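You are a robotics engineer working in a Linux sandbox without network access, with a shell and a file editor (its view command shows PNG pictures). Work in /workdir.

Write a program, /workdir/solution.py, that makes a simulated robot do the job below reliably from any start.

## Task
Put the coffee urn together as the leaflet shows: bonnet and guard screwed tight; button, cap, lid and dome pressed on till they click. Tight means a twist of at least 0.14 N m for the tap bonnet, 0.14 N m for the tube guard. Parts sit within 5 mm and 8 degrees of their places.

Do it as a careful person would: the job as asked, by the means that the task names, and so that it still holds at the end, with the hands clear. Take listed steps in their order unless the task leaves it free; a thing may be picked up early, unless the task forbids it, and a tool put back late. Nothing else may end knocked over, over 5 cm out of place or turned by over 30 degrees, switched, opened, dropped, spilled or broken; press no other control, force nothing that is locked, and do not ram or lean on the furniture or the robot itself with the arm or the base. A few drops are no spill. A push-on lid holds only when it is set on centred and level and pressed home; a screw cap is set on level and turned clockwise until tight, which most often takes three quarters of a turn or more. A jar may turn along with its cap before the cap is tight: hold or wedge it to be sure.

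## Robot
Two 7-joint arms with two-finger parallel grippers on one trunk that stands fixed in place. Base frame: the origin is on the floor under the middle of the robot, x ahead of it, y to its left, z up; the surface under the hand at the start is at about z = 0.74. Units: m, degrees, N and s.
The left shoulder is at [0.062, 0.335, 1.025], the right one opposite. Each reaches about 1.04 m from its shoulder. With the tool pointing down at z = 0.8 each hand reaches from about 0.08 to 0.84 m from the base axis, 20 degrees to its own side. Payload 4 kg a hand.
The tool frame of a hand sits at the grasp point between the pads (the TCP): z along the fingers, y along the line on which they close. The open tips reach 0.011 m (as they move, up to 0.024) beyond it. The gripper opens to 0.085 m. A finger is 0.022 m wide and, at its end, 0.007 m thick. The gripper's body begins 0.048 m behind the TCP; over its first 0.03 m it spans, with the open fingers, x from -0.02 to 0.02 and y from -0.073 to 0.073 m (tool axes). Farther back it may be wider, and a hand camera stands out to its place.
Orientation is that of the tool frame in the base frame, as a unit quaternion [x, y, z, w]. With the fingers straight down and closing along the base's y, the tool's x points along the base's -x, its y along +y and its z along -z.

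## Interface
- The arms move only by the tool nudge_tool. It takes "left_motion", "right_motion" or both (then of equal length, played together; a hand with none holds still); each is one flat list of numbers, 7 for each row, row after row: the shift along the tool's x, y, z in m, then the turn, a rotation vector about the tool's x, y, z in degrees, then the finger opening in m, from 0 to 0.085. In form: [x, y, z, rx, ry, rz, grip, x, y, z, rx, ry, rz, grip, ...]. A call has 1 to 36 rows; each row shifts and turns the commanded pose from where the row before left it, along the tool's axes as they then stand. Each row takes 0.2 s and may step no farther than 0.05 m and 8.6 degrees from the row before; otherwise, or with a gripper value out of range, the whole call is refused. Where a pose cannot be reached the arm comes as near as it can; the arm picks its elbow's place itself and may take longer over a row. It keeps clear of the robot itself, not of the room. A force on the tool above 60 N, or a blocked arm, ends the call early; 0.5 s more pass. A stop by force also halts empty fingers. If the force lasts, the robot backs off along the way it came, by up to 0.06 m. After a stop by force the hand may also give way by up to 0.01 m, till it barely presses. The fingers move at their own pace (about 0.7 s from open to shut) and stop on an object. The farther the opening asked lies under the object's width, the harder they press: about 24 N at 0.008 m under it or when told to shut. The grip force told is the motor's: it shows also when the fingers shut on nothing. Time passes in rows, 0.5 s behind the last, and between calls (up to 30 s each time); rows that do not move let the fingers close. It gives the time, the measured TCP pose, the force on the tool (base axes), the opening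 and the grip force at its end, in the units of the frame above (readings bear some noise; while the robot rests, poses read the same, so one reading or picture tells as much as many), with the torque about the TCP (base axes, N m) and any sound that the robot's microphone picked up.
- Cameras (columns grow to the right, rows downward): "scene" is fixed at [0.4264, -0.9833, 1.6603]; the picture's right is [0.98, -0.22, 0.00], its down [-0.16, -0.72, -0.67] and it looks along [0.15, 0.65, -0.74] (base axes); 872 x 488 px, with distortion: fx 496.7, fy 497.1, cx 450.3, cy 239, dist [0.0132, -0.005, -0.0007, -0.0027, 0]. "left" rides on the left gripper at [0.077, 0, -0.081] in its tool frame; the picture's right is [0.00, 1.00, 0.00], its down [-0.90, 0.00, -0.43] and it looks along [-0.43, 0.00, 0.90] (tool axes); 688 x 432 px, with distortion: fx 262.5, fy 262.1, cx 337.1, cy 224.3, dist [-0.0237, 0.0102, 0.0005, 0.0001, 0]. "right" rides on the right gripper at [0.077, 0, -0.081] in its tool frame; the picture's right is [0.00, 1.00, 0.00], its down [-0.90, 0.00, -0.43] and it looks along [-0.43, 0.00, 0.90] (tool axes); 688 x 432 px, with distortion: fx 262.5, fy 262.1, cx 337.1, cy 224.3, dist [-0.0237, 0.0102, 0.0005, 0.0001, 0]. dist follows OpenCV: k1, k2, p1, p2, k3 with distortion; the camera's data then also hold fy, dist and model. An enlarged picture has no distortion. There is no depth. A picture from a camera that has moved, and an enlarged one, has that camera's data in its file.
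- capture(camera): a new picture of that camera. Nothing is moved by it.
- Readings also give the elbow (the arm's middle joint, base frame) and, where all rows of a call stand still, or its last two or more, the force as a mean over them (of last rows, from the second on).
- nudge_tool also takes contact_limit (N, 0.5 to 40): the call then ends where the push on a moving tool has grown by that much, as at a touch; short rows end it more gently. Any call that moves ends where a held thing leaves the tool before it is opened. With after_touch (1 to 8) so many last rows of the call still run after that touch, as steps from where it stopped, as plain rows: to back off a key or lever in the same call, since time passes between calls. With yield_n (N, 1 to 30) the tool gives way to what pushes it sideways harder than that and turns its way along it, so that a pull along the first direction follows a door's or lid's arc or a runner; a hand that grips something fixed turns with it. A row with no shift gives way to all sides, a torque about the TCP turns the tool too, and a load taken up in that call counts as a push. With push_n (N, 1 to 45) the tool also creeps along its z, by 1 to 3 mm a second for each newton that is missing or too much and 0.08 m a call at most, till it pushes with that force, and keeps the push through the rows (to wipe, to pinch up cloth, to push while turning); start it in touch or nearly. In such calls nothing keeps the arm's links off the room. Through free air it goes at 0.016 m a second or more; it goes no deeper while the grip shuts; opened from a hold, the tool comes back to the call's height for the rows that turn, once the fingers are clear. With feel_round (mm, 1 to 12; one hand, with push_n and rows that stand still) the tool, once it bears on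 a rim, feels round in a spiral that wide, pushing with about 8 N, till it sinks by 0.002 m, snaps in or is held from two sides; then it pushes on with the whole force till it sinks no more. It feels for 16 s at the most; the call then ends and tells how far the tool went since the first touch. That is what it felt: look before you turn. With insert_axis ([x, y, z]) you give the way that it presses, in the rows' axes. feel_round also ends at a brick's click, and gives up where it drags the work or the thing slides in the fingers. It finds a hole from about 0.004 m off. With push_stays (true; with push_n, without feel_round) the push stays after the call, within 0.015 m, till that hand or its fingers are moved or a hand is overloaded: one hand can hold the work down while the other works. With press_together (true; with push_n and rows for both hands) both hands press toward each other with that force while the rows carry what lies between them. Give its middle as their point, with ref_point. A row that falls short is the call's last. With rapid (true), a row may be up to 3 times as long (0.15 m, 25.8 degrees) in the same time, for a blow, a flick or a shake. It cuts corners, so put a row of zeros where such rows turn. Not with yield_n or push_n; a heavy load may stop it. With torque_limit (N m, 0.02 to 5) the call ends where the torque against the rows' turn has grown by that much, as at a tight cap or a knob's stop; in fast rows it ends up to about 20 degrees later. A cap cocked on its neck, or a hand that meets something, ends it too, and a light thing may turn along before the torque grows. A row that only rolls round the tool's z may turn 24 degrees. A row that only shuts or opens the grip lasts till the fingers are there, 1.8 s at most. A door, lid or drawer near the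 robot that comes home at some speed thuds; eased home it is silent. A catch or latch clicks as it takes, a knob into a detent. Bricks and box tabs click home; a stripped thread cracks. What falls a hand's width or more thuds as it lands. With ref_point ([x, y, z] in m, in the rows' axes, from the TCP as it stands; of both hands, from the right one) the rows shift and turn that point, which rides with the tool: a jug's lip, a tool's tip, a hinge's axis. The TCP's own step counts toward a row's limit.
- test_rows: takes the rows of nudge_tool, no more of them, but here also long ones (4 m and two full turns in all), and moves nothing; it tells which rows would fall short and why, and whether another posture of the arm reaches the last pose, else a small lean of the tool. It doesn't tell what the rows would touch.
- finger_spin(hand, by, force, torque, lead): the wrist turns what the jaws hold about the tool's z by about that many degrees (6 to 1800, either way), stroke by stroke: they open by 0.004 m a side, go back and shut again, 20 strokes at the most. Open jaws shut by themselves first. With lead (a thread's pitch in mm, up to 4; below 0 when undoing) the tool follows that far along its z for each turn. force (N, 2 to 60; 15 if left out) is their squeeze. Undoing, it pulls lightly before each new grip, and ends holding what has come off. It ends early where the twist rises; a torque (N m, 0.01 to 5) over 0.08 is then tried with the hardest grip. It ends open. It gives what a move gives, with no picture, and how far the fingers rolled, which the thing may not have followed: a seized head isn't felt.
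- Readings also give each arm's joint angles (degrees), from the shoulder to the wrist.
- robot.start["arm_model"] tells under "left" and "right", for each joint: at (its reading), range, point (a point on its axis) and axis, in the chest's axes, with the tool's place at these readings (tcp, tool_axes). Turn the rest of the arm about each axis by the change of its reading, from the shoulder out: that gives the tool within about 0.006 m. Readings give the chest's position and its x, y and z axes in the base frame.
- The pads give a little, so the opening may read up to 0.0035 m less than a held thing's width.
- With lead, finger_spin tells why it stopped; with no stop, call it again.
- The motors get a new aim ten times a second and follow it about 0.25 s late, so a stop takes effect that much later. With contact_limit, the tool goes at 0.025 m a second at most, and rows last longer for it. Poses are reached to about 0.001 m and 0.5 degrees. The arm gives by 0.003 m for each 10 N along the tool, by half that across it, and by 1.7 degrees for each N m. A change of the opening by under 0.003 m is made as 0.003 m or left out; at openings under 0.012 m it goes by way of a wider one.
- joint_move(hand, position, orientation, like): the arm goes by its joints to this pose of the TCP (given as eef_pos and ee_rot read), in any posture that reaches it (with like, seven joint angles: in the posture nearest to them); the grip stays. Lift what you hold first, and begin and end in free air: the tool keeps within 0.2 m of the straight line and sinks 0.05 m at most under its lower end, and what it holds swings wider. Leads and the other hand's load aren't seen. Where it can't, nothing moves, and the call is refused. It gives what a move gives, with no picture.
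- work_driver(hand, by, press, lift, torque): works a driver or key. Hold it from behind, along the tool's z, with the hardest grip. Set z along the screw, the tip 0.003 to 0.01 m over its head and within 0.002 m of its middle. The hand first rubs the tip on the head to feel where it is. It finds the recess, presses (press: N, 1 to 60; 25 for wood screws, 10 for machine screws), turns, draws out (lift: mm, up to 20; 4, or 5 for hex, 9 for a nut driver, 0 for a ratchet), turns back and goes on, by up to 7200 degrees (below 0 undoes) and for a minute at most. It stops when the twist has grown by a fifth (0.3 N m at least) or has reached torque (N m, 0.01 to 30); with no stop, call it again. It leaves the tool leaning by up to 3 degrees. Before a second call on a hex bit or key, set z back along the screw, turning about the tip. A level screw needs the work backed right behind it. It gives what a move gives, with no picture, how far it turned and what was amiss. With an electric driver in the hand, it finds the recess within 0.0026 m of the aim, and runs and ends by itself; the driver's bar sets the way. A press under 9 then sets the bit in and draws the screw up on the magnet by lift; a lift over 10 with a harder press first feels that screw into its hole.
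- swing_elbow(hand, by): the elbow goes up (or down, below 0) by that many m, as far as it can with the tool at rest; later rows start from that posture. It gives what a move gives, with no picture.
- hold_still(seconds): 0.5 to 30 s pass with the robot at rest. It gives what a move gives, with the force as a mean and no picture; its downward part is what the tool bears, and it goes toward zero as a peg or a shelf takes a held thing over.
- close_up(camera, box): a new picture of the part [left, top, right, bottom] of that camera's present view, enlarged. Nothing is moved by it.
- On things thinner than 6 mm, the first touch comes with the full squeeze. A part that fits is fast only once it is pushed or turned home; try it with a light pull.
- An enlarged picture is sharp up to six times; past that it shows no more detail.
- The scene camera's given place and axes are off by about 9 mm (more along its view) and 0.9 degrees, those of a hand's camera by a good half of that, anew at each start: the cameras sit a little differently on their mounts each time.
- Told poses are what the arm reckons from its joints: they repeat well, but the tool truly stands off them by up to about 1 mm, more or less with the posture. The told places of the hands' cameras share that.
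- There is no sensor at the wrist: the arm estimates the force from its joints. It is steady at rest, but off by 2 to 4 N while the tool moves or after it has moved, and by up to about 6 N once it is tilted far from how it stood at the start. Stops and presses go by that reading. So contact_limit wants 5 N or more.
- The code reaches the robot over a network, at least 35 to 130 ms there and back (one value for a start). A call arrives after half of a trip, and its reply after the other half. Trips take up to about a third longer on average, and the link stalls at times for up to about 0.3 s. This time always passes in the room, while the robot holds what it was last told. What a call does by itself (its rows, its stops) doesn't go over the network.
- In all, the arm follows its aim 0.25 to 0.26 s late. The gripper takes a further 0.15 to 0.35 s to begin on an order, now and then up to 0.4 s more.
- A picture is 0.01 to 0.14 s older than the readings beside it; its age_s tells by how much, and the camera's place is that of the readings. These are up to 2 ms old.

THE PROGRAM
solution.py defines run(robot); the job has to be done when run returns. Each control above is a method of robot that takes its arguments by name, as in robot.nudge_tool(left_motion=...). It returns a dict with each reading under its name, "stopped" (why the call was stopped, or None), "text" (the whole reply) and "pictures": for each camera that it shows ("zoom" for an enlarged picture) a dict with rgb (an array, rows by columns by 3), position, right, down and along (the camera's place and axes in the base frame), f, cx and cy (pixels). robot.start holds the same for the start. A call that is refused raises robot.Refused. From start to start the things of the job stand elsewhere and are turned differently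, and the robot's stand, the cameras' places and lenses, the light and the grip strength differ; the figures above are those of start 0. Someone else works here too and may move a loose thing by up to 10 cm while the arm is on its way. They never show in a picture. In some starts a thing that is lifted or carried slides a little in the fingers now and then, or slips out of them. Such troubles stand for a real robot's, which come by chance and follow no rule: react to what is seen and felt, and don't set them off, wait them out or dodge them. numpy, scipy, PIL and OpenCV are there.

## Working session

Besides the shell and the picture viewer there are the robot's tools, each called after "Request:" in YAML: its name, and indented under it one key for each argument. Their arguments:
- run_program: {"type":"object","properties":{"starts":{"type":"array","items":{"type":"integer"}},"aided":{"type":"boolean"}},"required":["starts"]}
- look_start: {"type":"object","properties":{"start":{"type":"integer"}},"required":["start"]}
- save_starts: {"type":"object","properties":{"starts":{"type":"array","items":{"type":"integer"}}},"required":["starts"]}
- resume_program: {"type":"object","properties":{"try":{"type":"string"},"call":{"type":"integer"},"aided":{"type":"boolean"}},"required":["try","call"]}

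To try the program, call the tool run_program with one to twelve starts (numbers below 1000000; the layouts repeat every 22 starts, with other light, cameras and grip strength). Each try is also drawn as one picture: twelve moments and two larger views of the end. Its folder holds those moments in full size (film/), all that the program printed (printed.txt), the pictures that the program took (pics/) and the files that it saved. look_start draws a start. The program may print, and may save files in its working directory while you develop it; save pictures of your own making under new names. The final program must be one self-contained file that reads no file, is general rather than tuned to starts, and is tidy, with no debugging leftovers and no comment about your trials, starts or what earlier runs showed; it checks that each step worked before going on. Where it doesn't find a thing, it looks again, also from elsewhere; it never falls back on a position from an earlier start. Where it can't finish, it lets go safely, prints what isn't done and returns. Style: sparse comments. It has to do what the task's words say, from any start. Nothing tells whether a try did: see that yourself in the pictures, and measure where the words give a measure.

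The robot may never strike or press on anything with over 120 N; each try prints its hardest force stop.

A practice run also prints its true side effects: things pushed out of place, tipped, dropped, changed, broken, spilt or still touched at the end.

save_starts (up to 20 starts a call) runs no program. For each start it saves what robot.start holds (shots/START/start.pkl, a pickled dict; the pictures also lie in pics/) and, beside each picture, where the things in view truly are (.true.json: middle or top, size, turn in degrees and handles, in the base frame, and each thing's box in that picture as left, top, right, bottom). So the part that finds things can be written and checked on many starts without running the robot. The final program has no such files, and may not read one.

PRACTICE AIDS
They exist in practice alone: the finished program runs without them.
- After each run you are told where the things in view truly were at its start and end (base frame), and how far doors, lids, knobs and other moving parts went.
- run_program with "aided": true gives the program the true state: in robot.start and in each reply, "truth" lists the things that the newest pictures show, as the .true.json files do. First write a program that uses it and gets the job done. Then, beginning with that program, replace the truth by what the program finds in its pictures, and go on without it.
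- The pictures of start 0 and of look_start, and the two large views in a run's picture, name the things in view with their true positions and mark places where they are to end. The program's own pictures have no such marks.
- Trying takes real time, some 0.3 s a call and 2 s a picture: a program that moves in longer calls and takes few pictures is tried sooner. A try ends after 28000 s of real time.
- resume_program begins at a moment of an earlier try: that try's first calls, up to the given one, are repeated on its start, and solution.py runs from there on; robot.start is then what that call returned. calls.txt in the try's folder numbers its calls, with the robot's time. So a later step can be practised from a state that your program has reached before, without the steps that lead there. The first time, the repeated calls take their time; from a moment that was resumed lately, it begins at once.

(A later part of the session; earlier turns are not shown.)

Request:
run_program:
  starts: [74,75,76,77,78,79]
  aided: true

```text
start 74: the program ran to its end; ended at 1351 s after 848 calls; force stops 0; side effects: none; picture: runs/035_start74/film.png
truly, at the start (base frame, m): urn body middle [0.623, -0.081, 0.842], turned -98.0 degrees; tap plunger middle [0.494, 0.108, 0.765], turned 49.0 degrees; sight tube middle [0.607, -0.352, 0.787], turned -92.0 degrees; pump stem middle [0.782, -0.393, 0.804], turned 174.0 degrees; spacer sleeve middle [0.588, -0.449, 0.75], turned -82.0 degrees; coffee basket middle [0.715, 0.138, 0.76], turned 104.0 degrees; spreader plate middle [0.801, 0.346, 0.749], turned -133.0 degrees; tap bonnet middle [0.547, -0.303, 0.747], turned -88.0 degrees; tap button middle [0.695, -0.49, 0.749], turned 148.0 degrees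; tube guard middle [0.712, -0.313, 0.752], turned 27.0 degrees; guard cap middle [0.435, -0.12, 0.747], turned -23.0 degrees; urn lid middle [0.474, 0.322, 0.76], turned 130.0 degrees; lid dome middle [0.426, 0.064, 0.754], turned -39.0 degrees; tube holder middle [0.607, -0.352, 0.751], turned -92.0 degrees
truly, at the end (base frame, m): urn body middle [0.619, -0.084, 0.842], turned -100.0 degrees; tap plunger middle [0.503, -0.063, 0.843], turned -48.0 degrees; sight tube middle [0.562, -0.073, 0.878], turned -93.0 degrees; pump stem middle [0.672, -0.092, 0.872], turned 96.0 degrees; coffee basket middle [0.673, -0.093, 0.901], turned 40.0 degrees; spreader plate middle [0.671, -0.093, 0.93], turned 162.0 degrees; tap bonnet middle [0.502, -0.063, 0.843], turned -68.0 degrees; tap button middle [0.503, -0.063, 0.867], turned -85.0 degrees; tube guard middle [0.561, -0.073, 0.88], turned 136.0 degrees; guard cap middle [0.561, -0.073, 0.924], turned 5.0 degrees; urn lid middle [0.672, -0.093, 0.958], turned 21.0 degrees; lid dome middle [0.672, -0.093, 0.983], turned -40.0 degrees; tube holder middle [0.607, -0.352, 0.751], turned -92.0 degrees
FLIPPED plunger 90 90
FLIPPED button 180 180
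Trying again: the button is not where it was.
FLIPPED stem 98 98
FLIPPED dome 90 90
The urn is together.
calls 848, robot time 1351, cpu 153, mem 372 MB

start 75: the program ran to its end; ended at 1533 s after 914 calls; force stops 0; side effects: none; picture: runs/035_start75/film.png
truly, at the start (base frame, m): urn body middle [0.577, -0.069, 0.842], turned -91.0 degrees; tap plunger middle [0.562, -0.28, 0.765], turned 13.0 degrees; sight tube middle [0.712, -0.381, 0.787], turned -99.0 degrees; pump stem middle [0.541, -0.232, 0.804], turned 98.0 degrees; spacer sleeve middle [0.554, -0.362, 0.75], turned -168.0 degrees; coffee basket middle [0.718, 0.155, 0.76], turned 89.0 degrees; spreader plate middle [0.654, 0.317, 0.749], turned 38.0 degrees; tap bonnet middle [0.426, -0.297, 0.747], turned -70.0 degrees; tap button middle [0.443, -0.35, 0.749], turned 10.0 degrees; tube guard middle [0.492, -0.477, 0.752], turned -56.0 degrees; guard cap middle [0.628, -0.326, 0.747], turned 20.0 degrees; urn lid middle [0.428, 0.271, 0.76], turned 52.0 degrees; lid dome middle [0.398, 0.072, 0.754], turned -94.0 degrees
truly, at the end (base frame, m): urn body middle [0.574, -0.071, 0.842], turned -92.0 degrees; tap plunger middle [0.455, -0.068, 0.843], turned 169.0 degrees; sight tube middle [0.515, -0.07, 0.878], turned -95.0 degrees; pump stem middle [0.627, -0.073, 0.872], turned -105.0 degrees; spacer sleeve middle [0.628, -0.073, 0.871], turned -142.0 degrees; coffee basket middle [0.628, -0.073, 0.901], turned 24.0 degrees; spreader plate middle [0.627, -0.073, 0.93], turned 64.0 degrees; tap bonnet middle [0.455, -0.068, 0.843], turned -51.0 degrees; tap button middle [0.455, -0.068, 0.867], turned 56.0 degrees; tube guard middle [0.515, -0.069, 0.88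], turned 148.0 degrees; guard cap middle [0.515, -0.069, 0.924], turned 49.0 degrees; urn lid middle [0.627, -0.073, 0.958], turned 101.0 degrees; lid dome middle [0.627, -0.073, 0.983], turned -129.0 degrees
FLIPPED plunger 90 90
FLIPPED bonnet 90 99
FLIPPED button 180 180
Trying again: the button is not where it was.
Trying again: the button is not where it was.
Trying again: the button is not where it was.
FLIPPED stem 98 98
FLIPPED dome 180 180
The urn is together.
calls 914, robot time 1533, cpu 171, mem 388 MB

start 76: the program ran to its end; ended at 1076 s after 698 calls; force stops 0; side effects: none; picture: runs/035_start76/film.png
truly, at the start (base frame, m): urn body middle [0.638, -0.055, 0.842], turned 92.0 degrees; tap plunger middle [0.475, -0.459, 0.765], turned -60.0 degrees; sight tube middle [0.616, -0.309, 0.787], turned -123.0 degrees; pump stem middle [0.567, -0.212, 0.804], turned -30.0 degrees; spacer sleeve middle [0.693, -0.238, 0.75], turned 69.0 degrees; coffee basket middle [0.856, 0.152, 0.76], turned -6.0 degrees; spreader plate middle [0.779, 0.396, 0.749], turned -36.0 degrees; tap bonnet middle [0.445, -0.36, 0.747], turned 153.0 degrees; tap button middle [0.792, -0.482, 0.749], turned -81.0 degrees; tube guard middle [0.656, -0.417, 0.752], turned 86.0 degrees; guard cap middle [0.588, -0.535, 0.747], turned -85.0 degrees; urn lid middle [0.508, 0.225, 0.76], turned 46.0 degrees; lid dome middle [0.416, -0.008, 0.754], turned 56.0 degrees; tube holder middle [0.616, -0.309, 0.751], turned -123.0 degrees
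truly, at the end (base frame, m): urn body middle [0.643, -0.054, 0.842], turned 92.0 degrees; sight tube middle [0.702, -0.052, 0.878], turned -161.0 degrees; pump stem middle [0.59, -0.057, 0.872], turned -47.0 degrees; coffee basket middle [0.59, -0.057, 0.901], turned -16.0 degrees; spreader plate middle [0.589, -0.056, 0.93], turned -77.0 degrees; tap bonnet middle [0.762, -0.051, 0.843], turned -8.0 degrees; tap button middle [0.762, -0.051, 0.867], turned -78.0 degrees; tube guard middle [0.702, -0.053, 0.88], turned 165.0 degrees; guard cap middle [0.702, -0.053, 0.924], turned 149.0 degrees; urn lid middle [0.59, -0.056, 0.958], turned 114.0 degrees; lid dome middle [0.59, -0.056, 0.983], turned 42.0 degrees; tube holder middle [0.615, -0.309, 0.751], turned -123.0 degrees
FLIPPED plunger 90 90
FLIPPED bonnet 90 99
FLIPPED cap 90 90
The urn is together.
calls 698, robot time 1076, cpu 96, mem 384 MB

start 77: the program ran to its end; ended at 1417 s after 862 calls; force stops 0; side effects: none; picture: runs/035_start77/film.png
truly, at the start (base frame, m): urn body middle [0.63, -0.2, 0.842], turned -90.0 degrees; tap plunger middle [0.453, -0.048, 0.765], turned -1.0 degrees; sight tube middle [0.673, -0.476, 0.787], turned -104.0 degrees; pump stem middle [0.516, -0.402, 0.804], turned -66.0 degrees; spacer sleeve middle [0.411, -0.519, 0.75], turned -166.0 degrees; coffee basket middle [0.78, -0.01, 0.76], turned -106.0 degrees; spreader plate middle [0.754, 0.174, 0.749], turned -143.0 degrees; tap bonnet middle [0.6, -0.523, 0.747], turned 112.0 degrees; tap button middle [0.524, -0.559, 0.749], turned -53.0 degrees; tube guard middle [0.597, -0.368, 0.752], turned 112.0 degrees; guard cap middle [0.538, -0.671, 0.747], turned 144.0 degrees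; urn lid middle [0.555, 0.185, 0.76], turned -79.0 degrees; lid dome middle [0.452, -0.332, 0.754], turned 56.0 degrees; tube holder middle [0.673, -0.476, 0.751], turned -104.0 degrees
truly, at the end (base frame, m): urn body middle [0.625, -0.201, 0.842], turned -91.0 degrees; tap plunger middle [0.507, -0.198, 0.843], turned -106.0 degrees; sight tube middle [0.567, -0.2, 0.878], turned -91.0 degrees; pump stem middle [0.678, -0.202, 0.872], turned -164.0 degrees; coffee basket middle [0.679, -0.202, 0.901], turned -87.0 degrees; spreader plate middle [0.678, -0.202, 0.93], turned -174.0 degrees; tap bonnet middle [0.506, -0.198, 0.843], turned -38.0 degrees; tap button middle [0.507, -0.198, 0.867], turned -11.0 degrees; tube guard middle [0.566, -0.2, 0.88], turned 26.0 degrees; guard cap middle [0.566, -0.2, 0.924], turned -131.0 degrees; urn lid middle [0.678, -0.202, 0.958], turned -113.0 degrees; lid dome middle [0.678, -0.202, 0.983], turned 0.0 degrees; tube holder middle [0.673, -0.476, 0.751], turned -104.0 degrees
FLIPPED plunger 90 90
FLIPPED bonnet 90 99
FLIPPED cap 90 90
FLIPPED stem 98 98
FLIPPED dome 180 180
The urn is together.
calls 862, robot time 1417, cpu 150, mem 379 MB

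start 78: the program ran to its end; ended at 1068 s after 641 calls; force stops 0; side effects: none; picture: runs/035_start78/film.png
truly, at the start (base frame, m): urn body middle [0.657, -0.13, 0.842], turned -86.0 degrees; tap plunger middle [0.532, -0.468, 0.765], turned -112.0 degrees; sight tube middle [0.689, -0.427, 0.787], turned -94.0 degrees; pump stem middle [0.709, -0.311, 0.804], turned 4.0 degrees; spacer sleeve middle [0.437, -0.364, 0.75], turned -106.0 degrees; coffee basket middle [0.717, 0.135, 0.76], turned -22.0 degrees; spreader plate middle [0.823, 0.312, 0.749], turned -120.0 degrees; tap bonnet middle [0.528, 0.038, 0.747], turned 177.0 degrees; tap button middle [0.463, -0.538, 0.749], turned 6.0 degrees; tube guard middle [0.536, -0.34, 0.752], turned 134.0 degrees; guard cap middle [0.598, -0.489, 0.747], turned -19.0 degrees; urn lid middle [0.519, 0.294, 0.76], turned -143.0 degrees; lid dome middle [0.461, -0.112, 0.754], turned -127.0 degrees
truly, at the end (base frame, m): urn body middle [0.654, -0.132, 0.842], turned -87.0 degrees; tap plunger middle [0.535, -0.138, 0.843], turned -151.0 degrees; sight tube middle [0.595, -0.135, 0.878], turned -80.0 degrees; pump stem middle [0.707, -0.129, 0.872], turned -10.0 degrees; spacer sleeve middle [0.708, -0.129, 0.871], turned 16.0 degrees; coffee basket middle [0.708, -0.128, 0.901], turned -41.0 degrees; spreader plate middle [0.708, -0.129, 0.93], turned -103.0 degrees; tap bonnet middle [0.535, -0.138, 0.843], turned 159.0 degrees; tap button middle [0.535, -0.138, 0.867], turned 55.0 degrees; tube guard middle [0.595, -0.135, 0.88], turned 123.0 degrees; guard cap middle [0.595, -0.135, 0.924], turned 17.0 degrees; urn lid middle [0.707, -0.129, 0.958], turned 173.0 degrees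; lid dome middle [0.707, -0.129, 0.983], turned -63.0 degrees
FLIPPED plunger 90 90
Trying again: the right hand finds no free way.
FLIPPED bonnet 90 90
The urn is together.
calls 641, robot time 1068, cpu 93, mem 377 MB

start 79: the program ran to its end; ended at 1455 s after 861 calls; force stops 0; side effects: none; picture: runs/035_start79/film.png
truly, at the start (base frame, m): urn body middle [0.667, -0.174, 0.842], turned -170.0 degrees; tap plunger middle [0.403, -0.562, 0.765], turned -106.0 degrees; sight tube middle [0.605, -0.476, 0.787], turned -65.0 degrees; pump stem middle [0.698, -0.408, 0.804], turned 19.0 degrees; spacer sleeve middle [0.423, -0.233, 0.75], turned -29.0 degrees; coffee basket middle [0.746, 0.085, 0.76], turned -83.0 degrees; spreader plate middle [0.724, 0.296, 0.749], turned 112.0 degrees; tap bonnet middle [0.577, -0.357, 0.747], turned -17.0 degrees; tap button middle [0.692, -0.476, 0.749], turned -159.0 degrees; tube guard middle [0.486, -0.4, 0.752], turned 18.0 degrees; guard cap middle [0.47, -0.271, 0.747], turned 90.0 degrees; urn lid middle [0.484, 0.149, 0.76], turned -126.0 degrees; lid dome middle [0.42, -0.028, 0.754], turned -164.0 degrees; tube holder middle [0.605, -0.476, 0.751], turned -65.0 degrees
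truly, at the end (base frame, m): urn body middle [0.664, -0.169, 0.842], turned -171.0 degrees; sight tube middle [0.654, -0.111, 0.878], turned 29.0 degrees; pump stem middle [0.673, -0.221, 0.872], turned -166.0 degrees; spacer sleeve middle [0.672, -0.222, 0.871], turned 77.0 degrees; coffee basket middle [0.673, -0.221, 0.901], turned -89.0 degrees; spreader plate middle [0.672, -0.221, 0.93], turned 99.0 degrees; tap bonnet middle [0.644, -0.052, 0.843], turned 31.0 degrees; tap button middle [0.645, -0.051, 0.867], turned -91.0 degrees; tube guard middle [0.654, -0.111, 0.88], turned 87.0 degrees; guard cap middle [0.654, -0.111, 0.924], turned -138.0 degrees; urn lid middle [0.672, -0.221, 0.958], turned -163.0 degrees; lid dome middle [0.672, -0.221, 0.983], turned -146.0 degrees; tube holder middle [0.605, -0.476, 0.751], turned -65.0 degrees
FLIPPED plunger 90 90
Trying again: the right hand finds no free way.
Trying again: the right hand finds no free way.
FLIPPED bonnet 180 180
FLIPPED cap 90 90
FLIPPED stem 98 98
FLIPPED dome 90 90
The urn is together.
calls 861, robot time 1455, cpu 145, mem 383 MB
```

```bash
cd /workdir && wc -l src/*.py && cat w/build.py && for r in runs/035_start78 runs/035_start79; do grep -n "no free way" -B6 -A6 $r/log.txt | cut -c1-220; done
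```

```text
  283 src/a_geometry.py
   87 src/b_parts.py
  403 src/c_vision.py
  169 src/d_arm.py
  279 src/e_plan.py
  479 src/f_job.py
 1700 total
"""build.py [final] | [resume state file]"""
import sys,glob
s=''.join(open(f).read() for f in sorted(glob.glob('/workdir/src/*.py')))
if sys.argv[1:]!=['final']: s+='\nRESUME=%r\n'%(sys.argv[1] if sys.argv[1:] else None)+open('/workdir/w/debug.py').read()
compile(s,'solution.py','exec'); open('/workdir/solution.py','w').write(s); print(len(s.split('\n')),'lines')
84-68 t123     . r  2  [473.1 -11.5  67.7] [136.3 -30.1] F [ 1.6  1.3 -1.7] Tz-0.31 T7-0.18 w19.8   
85-69 t124     . r  2  [472.3 -10.9  69.3] [136.3 -30.1] F [ 1.3 -0.1 -1.5] Tz-0.31 T7-0.30 w19.8   
86-70 t126     . r  9 c6 [472.6 -11.   29.8] [136.3 -30.2] F [ 2.5 -0.5 -1.4] Tz-0.22 T7-0.12 w19.8   
87-71 t128     . r  1  [472.8 -10.9  30. ] [136.3 -30.2] F [ 2.5 -0.3 -1.3] Tz-0.22 T7-0.12 w6.7   
88-72 t129     . r  4  [472.1 -10.9  69.9] [136.2 -30.1] F [ 2.4 -1.3 -1.8] Tz-0.20 T7-0.16 w6.7 b47.8  
89-72 t129 > set_down right  
90:72 t129 PRINT Trying again: the right hand finds no free way.
91-72 t129 > insert right plunger 
92-73 t133     . r  5  [479.4 -89.8 142.9] [131.3  -2.4] F [ 1.3  0.8 -1.9] Tz-0.30 T7-0.30 w6.7 b99.5 q7,39,-39 
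93-74 t135     . r swing  b0.04473162771695892 [479.6 -90.2 142.4] [131.3  -2.6] F [ 1.8  0.1 -1.6] Tz-0.29 T7-0.29 w6.7 b99.1 q20,34,-16 right hand out of reach, approached as far as the arm can: row 1
94-75 t136     . r  5  [ 486.4 -169.6  215.4] [126.2  25.5] F [-2.2 -0.2 -2.1] Tz-0.40 T7-0.21 w6.7 b160.6 q-10,36,-27 
95-76 t138     . r  5  [ 566.1 -242.   169.7] [121.2  59.9] F [-2.2  0.9 -1.3] Tz-0.44 T7+0.26 w6.7 b118.4 q-23,68,-30 
96-77 t140     . r swing  b0.04427152163639668 [ 565.5 -242.7  169.4] [121.3  59.8] F [-2.1  0.6 -2.9] Tz-0.18 T7+0.38 w6.7 b118.1 q-13,64,-3 right hand out of reach, approached as far as the arm can: row 1
99-78 t139 > let_go right
100-79 t141     . r  1  [500.7   1.5  52.1] [-70.2  60.4] F [ 0.8 -2.2 -4.1] Tz0.30 T7+0.36 w16.7 b-1.2  
101-80 t142     . r  4  [500.5   1.7  92.3] [-70.1  60.2] F [ 0.8 -2.  -4. ] Tz0.15 T7+0.25 w16.7   
102-80 t142 > pick plunger
103-80 t142 > plan plunger
104-80 t142 < plan right [35.2  0. ] None [25.4  0. ] cpu0.1
105:80 t142 PRINT Trying again: the right hand finds no free way.
106-80 t142 > pick plunger
107-80 t142 > plan plunger
108-80 t142 < plan right [35.2  0. ] None [25.4  0. ] cpu0.1
109:80 t142 PRINT Trying again: the right hand finds no free way.
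110-80 t142 > pick plunger
111-80 t142 > plan plunger
112-80 t142 < plan right [20.2  0. ] None [25.4  0. ] cpu0.2
113-81 t149     . r  3  [528.2 -98.4 107. ] [-84.9  59.2] F [ 0.5 -2.3 -3.4] Tz-0.02 T7+0.02 w20.0   
114-82 t151     . r  6  [520.7 -72.4 103.8] [-50.   39.5] F [ 0.6 -0.8 -1. ] Tz0.03 T7+0.11 w20.0  q54,47,6 
115-83 t153     . r  6  [515.7 -46.5 102.1] [-15.1  19.7] F [ 2.2 -2.1 -0.5] Tz-0.04 T7-0.04 w20.0  q33,38,-11 
```

```bash
cd /workdir && cat src/a_geometry.py src/b_parts.py
```

```text
"""Puts the coffee urn together in the leaflet's order, guided by the two hand cameras.

A hand pose is [x, y, z, yaw, tilt]: yaw is the bearing of the hand's camera side, and a
positive tilt leans the fingers toward that side. Profiles and heights over the table are in mm.
"""
import re
from contextlib import suppress
from functools import cached_property, lru_cache
from itertools import product

import cv2
import numpy as np
from scipy.sparse.csgraph import dijkstra
from scipy.spatial.transform import Rotation

MM = 0.001
TABLE = 0.74
UP = np.array([0.0, 0.0, 1.0])
GAP = 3 * MM
FINGERTIP = 0.0235
UPPER_ARM, FOREARM, WRIST = 0.4208, 0.3143, 0.3095


class Setback(Exception):
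    """A step went wrong in a way that a fresh attempt may mend."""


class Cramped(Setback):
    """A part lies where the hands cannot get at it properly."""


# ---------------------------------------------------------------- geometry

def norm(v):
    return np.sqrt((v * v).sum(-1))


def unit(v):
    return v / np.maximum(norm(v), 1e-12)[..., None]


def wrap(degrees):
    return (degrees + 180) % 360 - 180


def heading(degrees):
    a = np.radians(degrees)
    return np.stack([np.cos(a), np.sin(a), 0 * a], -1)


def bearing(v):
    return np.degrees(np.arctan2(v[..., 1], v[..., 0]))


def turn(vector):
    return cv2.Rodrigues(np.asarray(vector, float))[0]


def leaning(yaw, lean):
    """The unit vector that leans from the vertical toward a bearing."""
    return heading(yaw) * np.sin(np.radians(lean)) + UP * np.cos(np.radians(lean))


def axes_along(axis):
    return turn(heading(bearing(axis) + 90) * np.arccos(np.clip(axis[2], -1, 1)))


def frames(poses):
    """The tool's axes, as columns, for hand poses."""
    ahead, tilt = heading(poses[..., 3]), np.radians(poses[..., 4:])
    x, z = ahead * np.cos(tilt) + UP * np.sin(tilt), ahead * np.sin(tilt) - UP * np.cos(tilt)
    return np.stack([x, np.cross(z, x), z], -1)


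def shifted(pose, by):
    return pose + np.r_[by, 0, 0]


def swung(pose, pivot, shift, degrees):
    """The pose after a turn about the vertical through a pivot, and a shift."""
    return np.r_[pivot + shift + turn(UP * np.radians(degrees)) @ (pose[:3] - pivot), pose[3] + degrees, pose[4]]


def pinching(points, poses):
    """The poses, moved to where they have these points between their pads."""
    along = frames(poses)[..., 2]
    tips = points + along * 0.014
    tips[..., 2] = np.maximum(tips[..., 2], TABLE + 0.003 + 0.011 * norm(along[..., :2]))
    return np.concatenate([tips - along * FINGERTIP, poses[..., 3:]], -1)


def between(a, b, step, angle):
    """Evenly spaced poses after a, up to b."""
    count = int(max(norm(b[:3] - a[:3]) / step, norm(b[3:] - a[3:]) / angle)) + 1
    return a + (b - a) * (np.arange(count)[:, None] + 1) / count


def grid(*ranges):
    return np.stack(np.meshgrid(*ranges, indexing='ij'), -1).reshape(-1, len(ranges))


class Shape:
    """A solid of revolution; its (radius, height) profile runs with the material on its left."""
    CELL, PAD = 0.0005, 0.04

    def __init__(self, profile, colour='steel'):
        self.profile, self.colour = np.array(profile, float) * MM, colour
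        self.radius, self.height = self.profile.max(0)
        self.sides = np.diff(self.profile, axis=0)
        self.normals = unit(self.sides)[:, ::-1] * [1, -1]
        size = np.int32(np.array([self.height + 2 * self.PAD, self.radius + self.PAD]) / self.CELL)
        outside = np.ones(size, np.uint8)
        cv2.fillPoly(outside, [np.int32(np.round((self.profile + [0, self.PAD]) / self.CELL))], 0)
        self.field = cv2.distanceTransform(outside, cv2.DIST_L2, 5) * self.CELL

    def distance(self, points):
        rows = np.clip((points[..., 2] + self.PAD) / self.CELL + 0.5, 0, self.field.shape[0] - 1)
        columns = np.minimum(norm(points[..., :2]) / self.CELL + 0.5, self.field.shape[1] - 1)
        return self.field[rows.astype(int), columns.astype(int)]

    def surface(self, count):
        """Points spread evenly over the outer faces, with their normals."""
        share = (np.arange(12) + 0.5) / 12
        spots = (self.profile[:-1, None] + self.sides[:, None] * share[:, None]).reshape(-1, 2)
        outer = (self.normals[:, 0] > -0.5) | (self.profile[1:, 0] > 0.03)
        area = np.cumsum(spots[:, 0] * np.repeat(norm(self.sides) * outer, 12))
        chosen = np.searchsorted(area, (np.arange(count) + 0.5) / count * area[-1])
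        out, normals = heading(np.arange(count) * 137.508), self.normals[chosen // 12]
        return out * spots[chosen, :1] + UP * spots[chosen, 1:], out * normals[:, :1] + UP * normals[:, 1:]

    def halo(self, gap):
        """Points just outside the convex hull, with their normals."""
        normals = np.array([leaning(a + 11 * (b % 2), b) for a, b in grid(range(0, 360, 22), range(15, 180, 25))])
        reach = np.c_[norm(normals[:, :2]), normals[:, 2]] @ self.profile.T
        corner = self.profile[(reach + np.random.default_rng(0).uniform(0, 3 * MM, reach.shape)).argmax(1)]
        return heading(bearing(normals)) * corner[:, :1] + UP * corner[:, 1:] + normals * gap, normals

    def hides(self, points, eye):
        """Whether the solid lies between each point and the eye."""
        ray = unit(eye - points)
        rise = np.where(np.abs(ray[:, 2:]) < 1e-3, 1e-3, ray[:, 2:])
        (r, z), (dr, dz) = self.profile[:-1].T, self.sides.T
        t, dt = (z - points[:, 2:]) / rise, dz / rise
        x, y = points[:, :1] + t * ray[:, :1], points[:, 1:2] + t * ray[:, 1:2]
        dx, dy = dt * ray[:, :1], dt * ray[:, 1:2]
        a, b, c = dx * dx + dy * dy - dr * dr + 1e-18, x * dx + y * dy - r * dr, x * x + y * y - r * r
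        square = b * b - a * c
        hit = False
        for sign in (-1, 1):
            u = (sign * np.sqrt(np.maximum(square, 0)) - b) / a
            hit = hit | ((square > 0) & (u >= 0) & (u <= 1) & (t + u * dt > 0))
        return hit.any(1)

    def outline(self, eye, step):
        """Points and tangents of the creases and silhouettes that the eye sees."""
        found = []
        for (r, z), below, above in zip(self.profile[1:-1], self.normals, self.normals[1:]):
            out = heading(np.linspace(0, 360, int(np.clip(2 * np.pi * r / step, 12, 160)), endpoint=False))
            points = out * r + UP * z
            first, second = (((eye - points) * (out * n[0] + UP * n[1])).sum(1) > 0 for n in (below, above))
            keep = first != second if below @ above > 0.8 else first | second
            n = unit(below + above)
            found.append(np.c_[points, -out[:, 1], out[:, 0], out[:, 2], out * n[0] + UP * n[1]][keep])
        for (r, z), side, n in zip(self.profile, self.sides, self.normals):
            graze = (r * n[0] - (eye[2] - z) * n[1]) / (norm(eye[:2]) * n[0] + 1e-12)
            count = int(norm(np.cross([side[0], 0, side[1]], unit(np.array([norm(eye[:2]), 0, eye[2] - z])))) / step)
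            if n[0] > 0.2 and abs(graze) < 1 and count:
                share = (np.arange(count)[:, None] + 0.5) / count
                for out in heading(bearing(eye) + np.degrees(np.arccos(graze)) * np.array([-1, 1])):
                    along = out * side[0] + UP * side[1]
                    found.append(np.c_[out * r + UP * z + share * along,
                                       np.tile(np.r_[unit(along), out * n[0] + UP * n[1]], (count, 1))])
        found = np.vstack(found)
        found = found[~self.hides(found[:, :3] + found[:, 6:] * 1e-4, eye)]
        return found[:, :3], found[:, 3:6]

    def rest(self, lean):
        """The height of the base over the table when the axis leans by this much."""
        lean = np.radians(lean)
        return (self.profile[:, 0] * np.sin(lean) - self.profile[:, 1] * np.cos(lean)).max()


class Thing:
    def __init__(self, shape, base=None, axis=UP):
        self.shape, self.base, self.axis = shape, base, axis

    @property
    def centre(self):
        return self.base + self.axis * self.shape.height / 2

    @property
    def extent(self):
        return np.hypot(self.shape.radius, self.shape.height / 2)

    @property
    def lean(self):
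        return np.degrees(np.arccos(np.clip(self.axis[2], -1, 1)))

    @property
    def lies(self):
        return 45 < self.lean < 135

    def turned(self, pivot, spin, shift=0.0):
        return Thing(self.shape, pivot + shift + turn(spin) @ (self.base - pivot), turn(spin) @ self.axis)

    def local(self, points):
        return (points - self.base) @ axes_along(self.axis)

    def distance(self, points):
        return self.shape.distance(self.local(points))

    def hides(self, points, eye):
        return self.shape.hides(self.local(points), self.local(eye))

    def hull(self):
        return self.base + self.shape.halo(0)[0] @ axes_along(self.axis).T

    def outline(self, eye, step):
        points, tangents = self.shape.outline(self.local(eye), step)
        axes = axes_along(self.axis)
        return self.base + points @ axes.T, tangents @ axes.T

    def copy(self):
        return Thing(self.shape, self.base.copy(), self.axis.copy())


def stance(thing, yaws):
    """How far the thing's axis leans toward each bearing."""
    return np.degrees(np.arctan2(heading(yaws) @ thing.axis, thing.axis[2]))


def resting(shape, spot, yaw, lean):
    axis = leaning(yaw, lean)
    return Thing(shape, spot - axis * [1, 1, 0] * shape.height / 2 + UP * shape.rest(lean), axis)


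class Leaflet:
    """A card that leans back from its foot; ahead points from the foot to behind it."""
    WIDTH, DEPTH, HEIGHT, SLOPE = 0.42, 0.195, 0.265, 0.577

    def __init__(self, foot, yaw):
        self.foot, self.axes = foot, turn(UP * np.radians(yaw))
        self.centre, self.extent = foot + self.axes @ [self.DEPTH / 2, 0, 0.05], 0.25

    def distance(self, points):
        ahead, side, up = np.moveaxis((points - self.foot) @ self.axes, -1, 0)
        front = (up * self.SLOPE - ahead) / np.hypot(1, self.SLOPE)
        return np.maximum.reduce([front, np.abs(side) - self.WIDTH / 2, ahead - self.DEPTH, up - self.HEIGHT])

    def hull(self):
        section = [(0, 0), (self.DEPTH, 0), (self.HEIGHT * self.SLOPE, self.HEIGHT)]
        corners = np.array([(a, side * self.WIDTH / 2, up) for a, up in section for side in (-1, 1)])
        return self.foot + (corners + np.sign(corners - [0.16, 0, 0]) * [0.012, 0.025, 0.012]) @ self.axes.T


def hand_boxes(opening):
    """The gripper as boxes (low corner, high corner) in the tool frame."""
    inner = opening / 2 / MM
    back = np.interp(opening, [0.03, 0.05, 0.085], [0, 2, 12.5])
    wide = np.interp(opening, [0.03, 0.085], [65, 73])
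    finger = [(11, inner, inner + 8, 17 - back, 23.5 - back), (11, inner, inner + 13, -15 - back, 17 - back),
              (14, inner, inner + 22, -27 - back, -15 - back)]
    for near, far in ((-27, -38), (-38, -49), (-49, -62)):
        finger.append((19, inner, min(wide, np.interp(-far + 2 * back, [25, 70], [inner + 22, wide])), far, near))
    boxes = [((-x, min(s * a, s * b), low), (x, max(s * a, s * b), high))
             for x, a, b, low, high in finger for s in (-1, 1)]
    boxes += [((-20, -30, -62), (20, 30, -48)), ((-22, -wide, -100), (22, wide, -62)),
              ((-38, -38, -140), (38, 38, -85)), ((38, -16, -115), (98, 16, -80)),
              ((-54, -18, -118), (-38, 18, -80)), ((-46, -46, -170), (80, 46, -140)),
              ((-44, -44, -360), (44, 44, -170))]
    return np.array(boxes) * MM


@lru_cache(None)
def hand_points(opening):
    points = []
    for low, high in hand_boxes(opening):
        step = np.interp(-high[2], [0.02, 0.06, 0.17], [0.008, 0.016, 0.035])
        box = grid(*(np.linspace(a, b, int((b - a) / step) + 2) for a, b in zip(low, high)))
        points.append(box[(np.isclose(box, low) | np.isclose(box, high)).any(1)])
    return np.vstack(points)


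# ---------------------------------------------------------------- the urn and its parts

BODY = Shape([(0, 0), (77, 0), (71, 55), (70, 55), (70, 202), (71, 202), (71, 205), (68, 205), (68, 68), (30.1, 68),
              (30.1, 76), (23.8, 76), (20.4, 72.5), (20.4, 68), (0, 68)])
TAP = Shape([(0, 47), (6, 47), (11.5, 68), (11.5, 104), (8.5, 104), (8.5, 78), (0, 78)])
SOCKET = Shape([(0, 72), (12.5, 72), (12.5, 96), (8, 96), (8, 108), (5.5, 108), (5.5, 96), (0, 96)], 'gold')
PIPE = Shape([(0, 0), (9, 0), (9, 92), (0, 92)])
HANDLE = Shape([(0, 150), (26, 150), (26, 176), (0, 176)], 'black')
HOLDER = Shape([(0, 0), (34, 0), (34, 22), (0, 22)], 'wood')
PARKED_HAND = Shape([(0, 0), (75, 0), (100, 90), (100, 200), (60, 200), (60, 400), (0, 400)])
MOUNTS = {'well': BODY, 'socket': SOCKET, 'tap': TAP}
SITES = {'well': 0.0, 'socket': 0.112, 'tap': 0.172}


class Part(Thing):
    """A part to be fitted at a site of the urn.

    grip: the grip's width, and the fingertips' height on the part.
    heights: where its bottom clears the work, meets its fitting, has surely entered it, and is home.
    leans: how far its axis leans in each way that it can rest; the second is on its side.
    """

    def __init__(self, name, colour, profile, grip, site, heights, finish='set', leans=(0, 90)):
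        super().__init__(Shape(profile, colour))
        self.name, self.site, self.finish, self.leans = name, site, finish, leans
        self.width, self.hold = np.array(grip) * MM
        self.clear, self.meet, self.entered, self.seat = TABLE + np.array(heights) * MM
        self.release = max(self.seat, self.entered - 0.012)
        self.stands = bool(self.shape.radius > self.shape.height / 10)
        self.axis = leaning(0, leans[name == 'guard'])
        self.fitted = self.done = self.fallen = False
        self.missed_at, self.thread, self.setbacks = [], 0, 0

    def lose(self, where, fallen=False):
        self.base, self.fitted = None, False
        self.missed_at.append(where)
        self.fallen |= fallen or len(self.missed_at) > 1

    @property
    def likely_leans(self):
        return self.leans if self.fallen else [round(self.lean, 1)]

    def gripping(self, thing, poses):
        """The poses, moved to where they grip this part in the thing's place."""
        cosine = -frames(poses)[..., 2] @ thing.axis
        hold = min(self.hold, 0.07) if self.lies and thing.base[2] < TABLE + 0.04 else self.hold
        crossing = hold + 0.014 * np.abs(cosine) + 0.011 * np.sqrt(np.maximum(1 - cosine ** 2, 0))
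        if self.width > 0.009:  # a rod is only ever taken by its shaft
            crossing = np.where(cosine > -0.15, crossing, self.shape.height - crossing)
        return pinching(thing.base + thing.axis * crossing[..., None], poses)


TAP_GRIP = Part('tap', 'steel', TAP.profile / MM, (23, 92), 'tap', (104, 104, 104, 0))


def parts_list():
    return [
        Part('plunger', 'steel', [(0, 0), (6.8, 0), (8, 2), (8, 20), (3.5, 20), (3.5, 48), (2.3, 50), (0, 50)],
             (7, 30), 'tap', (104, 104, 81, 78)),
        Part('bonnet', 'black', [(4.2, 15), (4.2, 9), (11.9, 9), (11.9, 0), (16.3, 0), (16.3, 15), (4.2, 15),
                                 (4.2, 14)],
             (32.6, 4), 'tap', (128, 119, 103, 95.5), 'screw', (0, 90, 98, 180)),
        Part('button', 'red', [(0, 10), (3.9, 10), (3.9, 0), (10.4, 0), (11, 0.6), (11, 10), (12, 12), (12, 16),
                               (8, 19), (0, 19)], (24, 5), 'tap', (128, 128, 126, 118), 'press', (0, 85, 180)),
        Part('sight tube', 'blue', [(0, 0), (4, 0), (5, 1.5), (5, 83.5), (4, 85), (0, 85)],
             (10, 63), 'socket', (108, 108, 99, 96)),
        Part('guard', 'steel', [(8.5, 88), (8.5, 0), (13.2, 0), (13.2, 17), (11, 17), (11, 88), (8.5, 88), (8.5, 87)],
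             (22, 70), 'socket', (181, 108, 106, 96), 'screw', (0, 91.6, 180)),
        Part('cap', 'gold', [(0, 8), (11.5, 8), (11.5, 0), (14.5, 0), (14.6, 12.3), (11, 15.3), (0, 15.3)],
             (29.2, 3), 'socket', (184, 184, 182.5, 176), 'press', (0, 90, 180)),
        Part('stem', 'steel', [(0, 0), (18.3, 0), (20, 2), (20, 6.7), (4, 15.2), (4, 49), (9, 49), (9, 53), (4, 53),
                               (4, 125.7), (2.5, 128.5), (0, 128.5)],
             (8, 108), 'well', (205, 76, 71, 68), leans=(0, 97.6)),
        Part('sleeve', 'gold', [(4.6, 20), (4.6, 0), (8.3, 0), (8.85, 0.6), (8.85, 19.4), (8.3, 20), (4.6, 20),
                                (4.6, 19)], (18, 8), 'well', (205, 196, 172, 121)),
        Part('basket', 'steel', [(4.5, 40), (4.5, 0), (56, 0), (58, 2), (58, 40), (56.7, 40), (56.7, 3), (8, 3),
                                 (8, 40), (4.5, 40), (4.5, 39)], (16, 22), 'well', (205, 196, 149, 141), leans=(0,)),
        Part('spreader', 'steel', [(4.5, 19), (4.5, 0), (59, 0), (59, 3), (10, 3), (10, 19), (4.5, 19), (4.5, 18)],
             (19.3, 6.5), 'well', (205, 196, 188, 181.5), leans=(0,)),
        Part('lid', 'steel', [(0, 8), (64, 8), (64, 0), (66.5, 0), (68, 2), (68, 7), (73, 7), (73, 10.6), (50, 20),
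                              (15, 26), (15, 40), (8.2, 40), (8.2, 30), (0, 30)],
             (30, 28), 'well', (205, 205, 203.5, 198), 'press', (0,)),
        Part('dome', 'orange', [(0, 0), (7.3, 0), (8, 2.5), (8, 10), (14, 10), (14, 20), (11, 26), (0, 28)],
             (28, 11), 'well', (238, 238, 235, 228.5), 'press', (0, 90, 53, 157, 180)),
    ]
```

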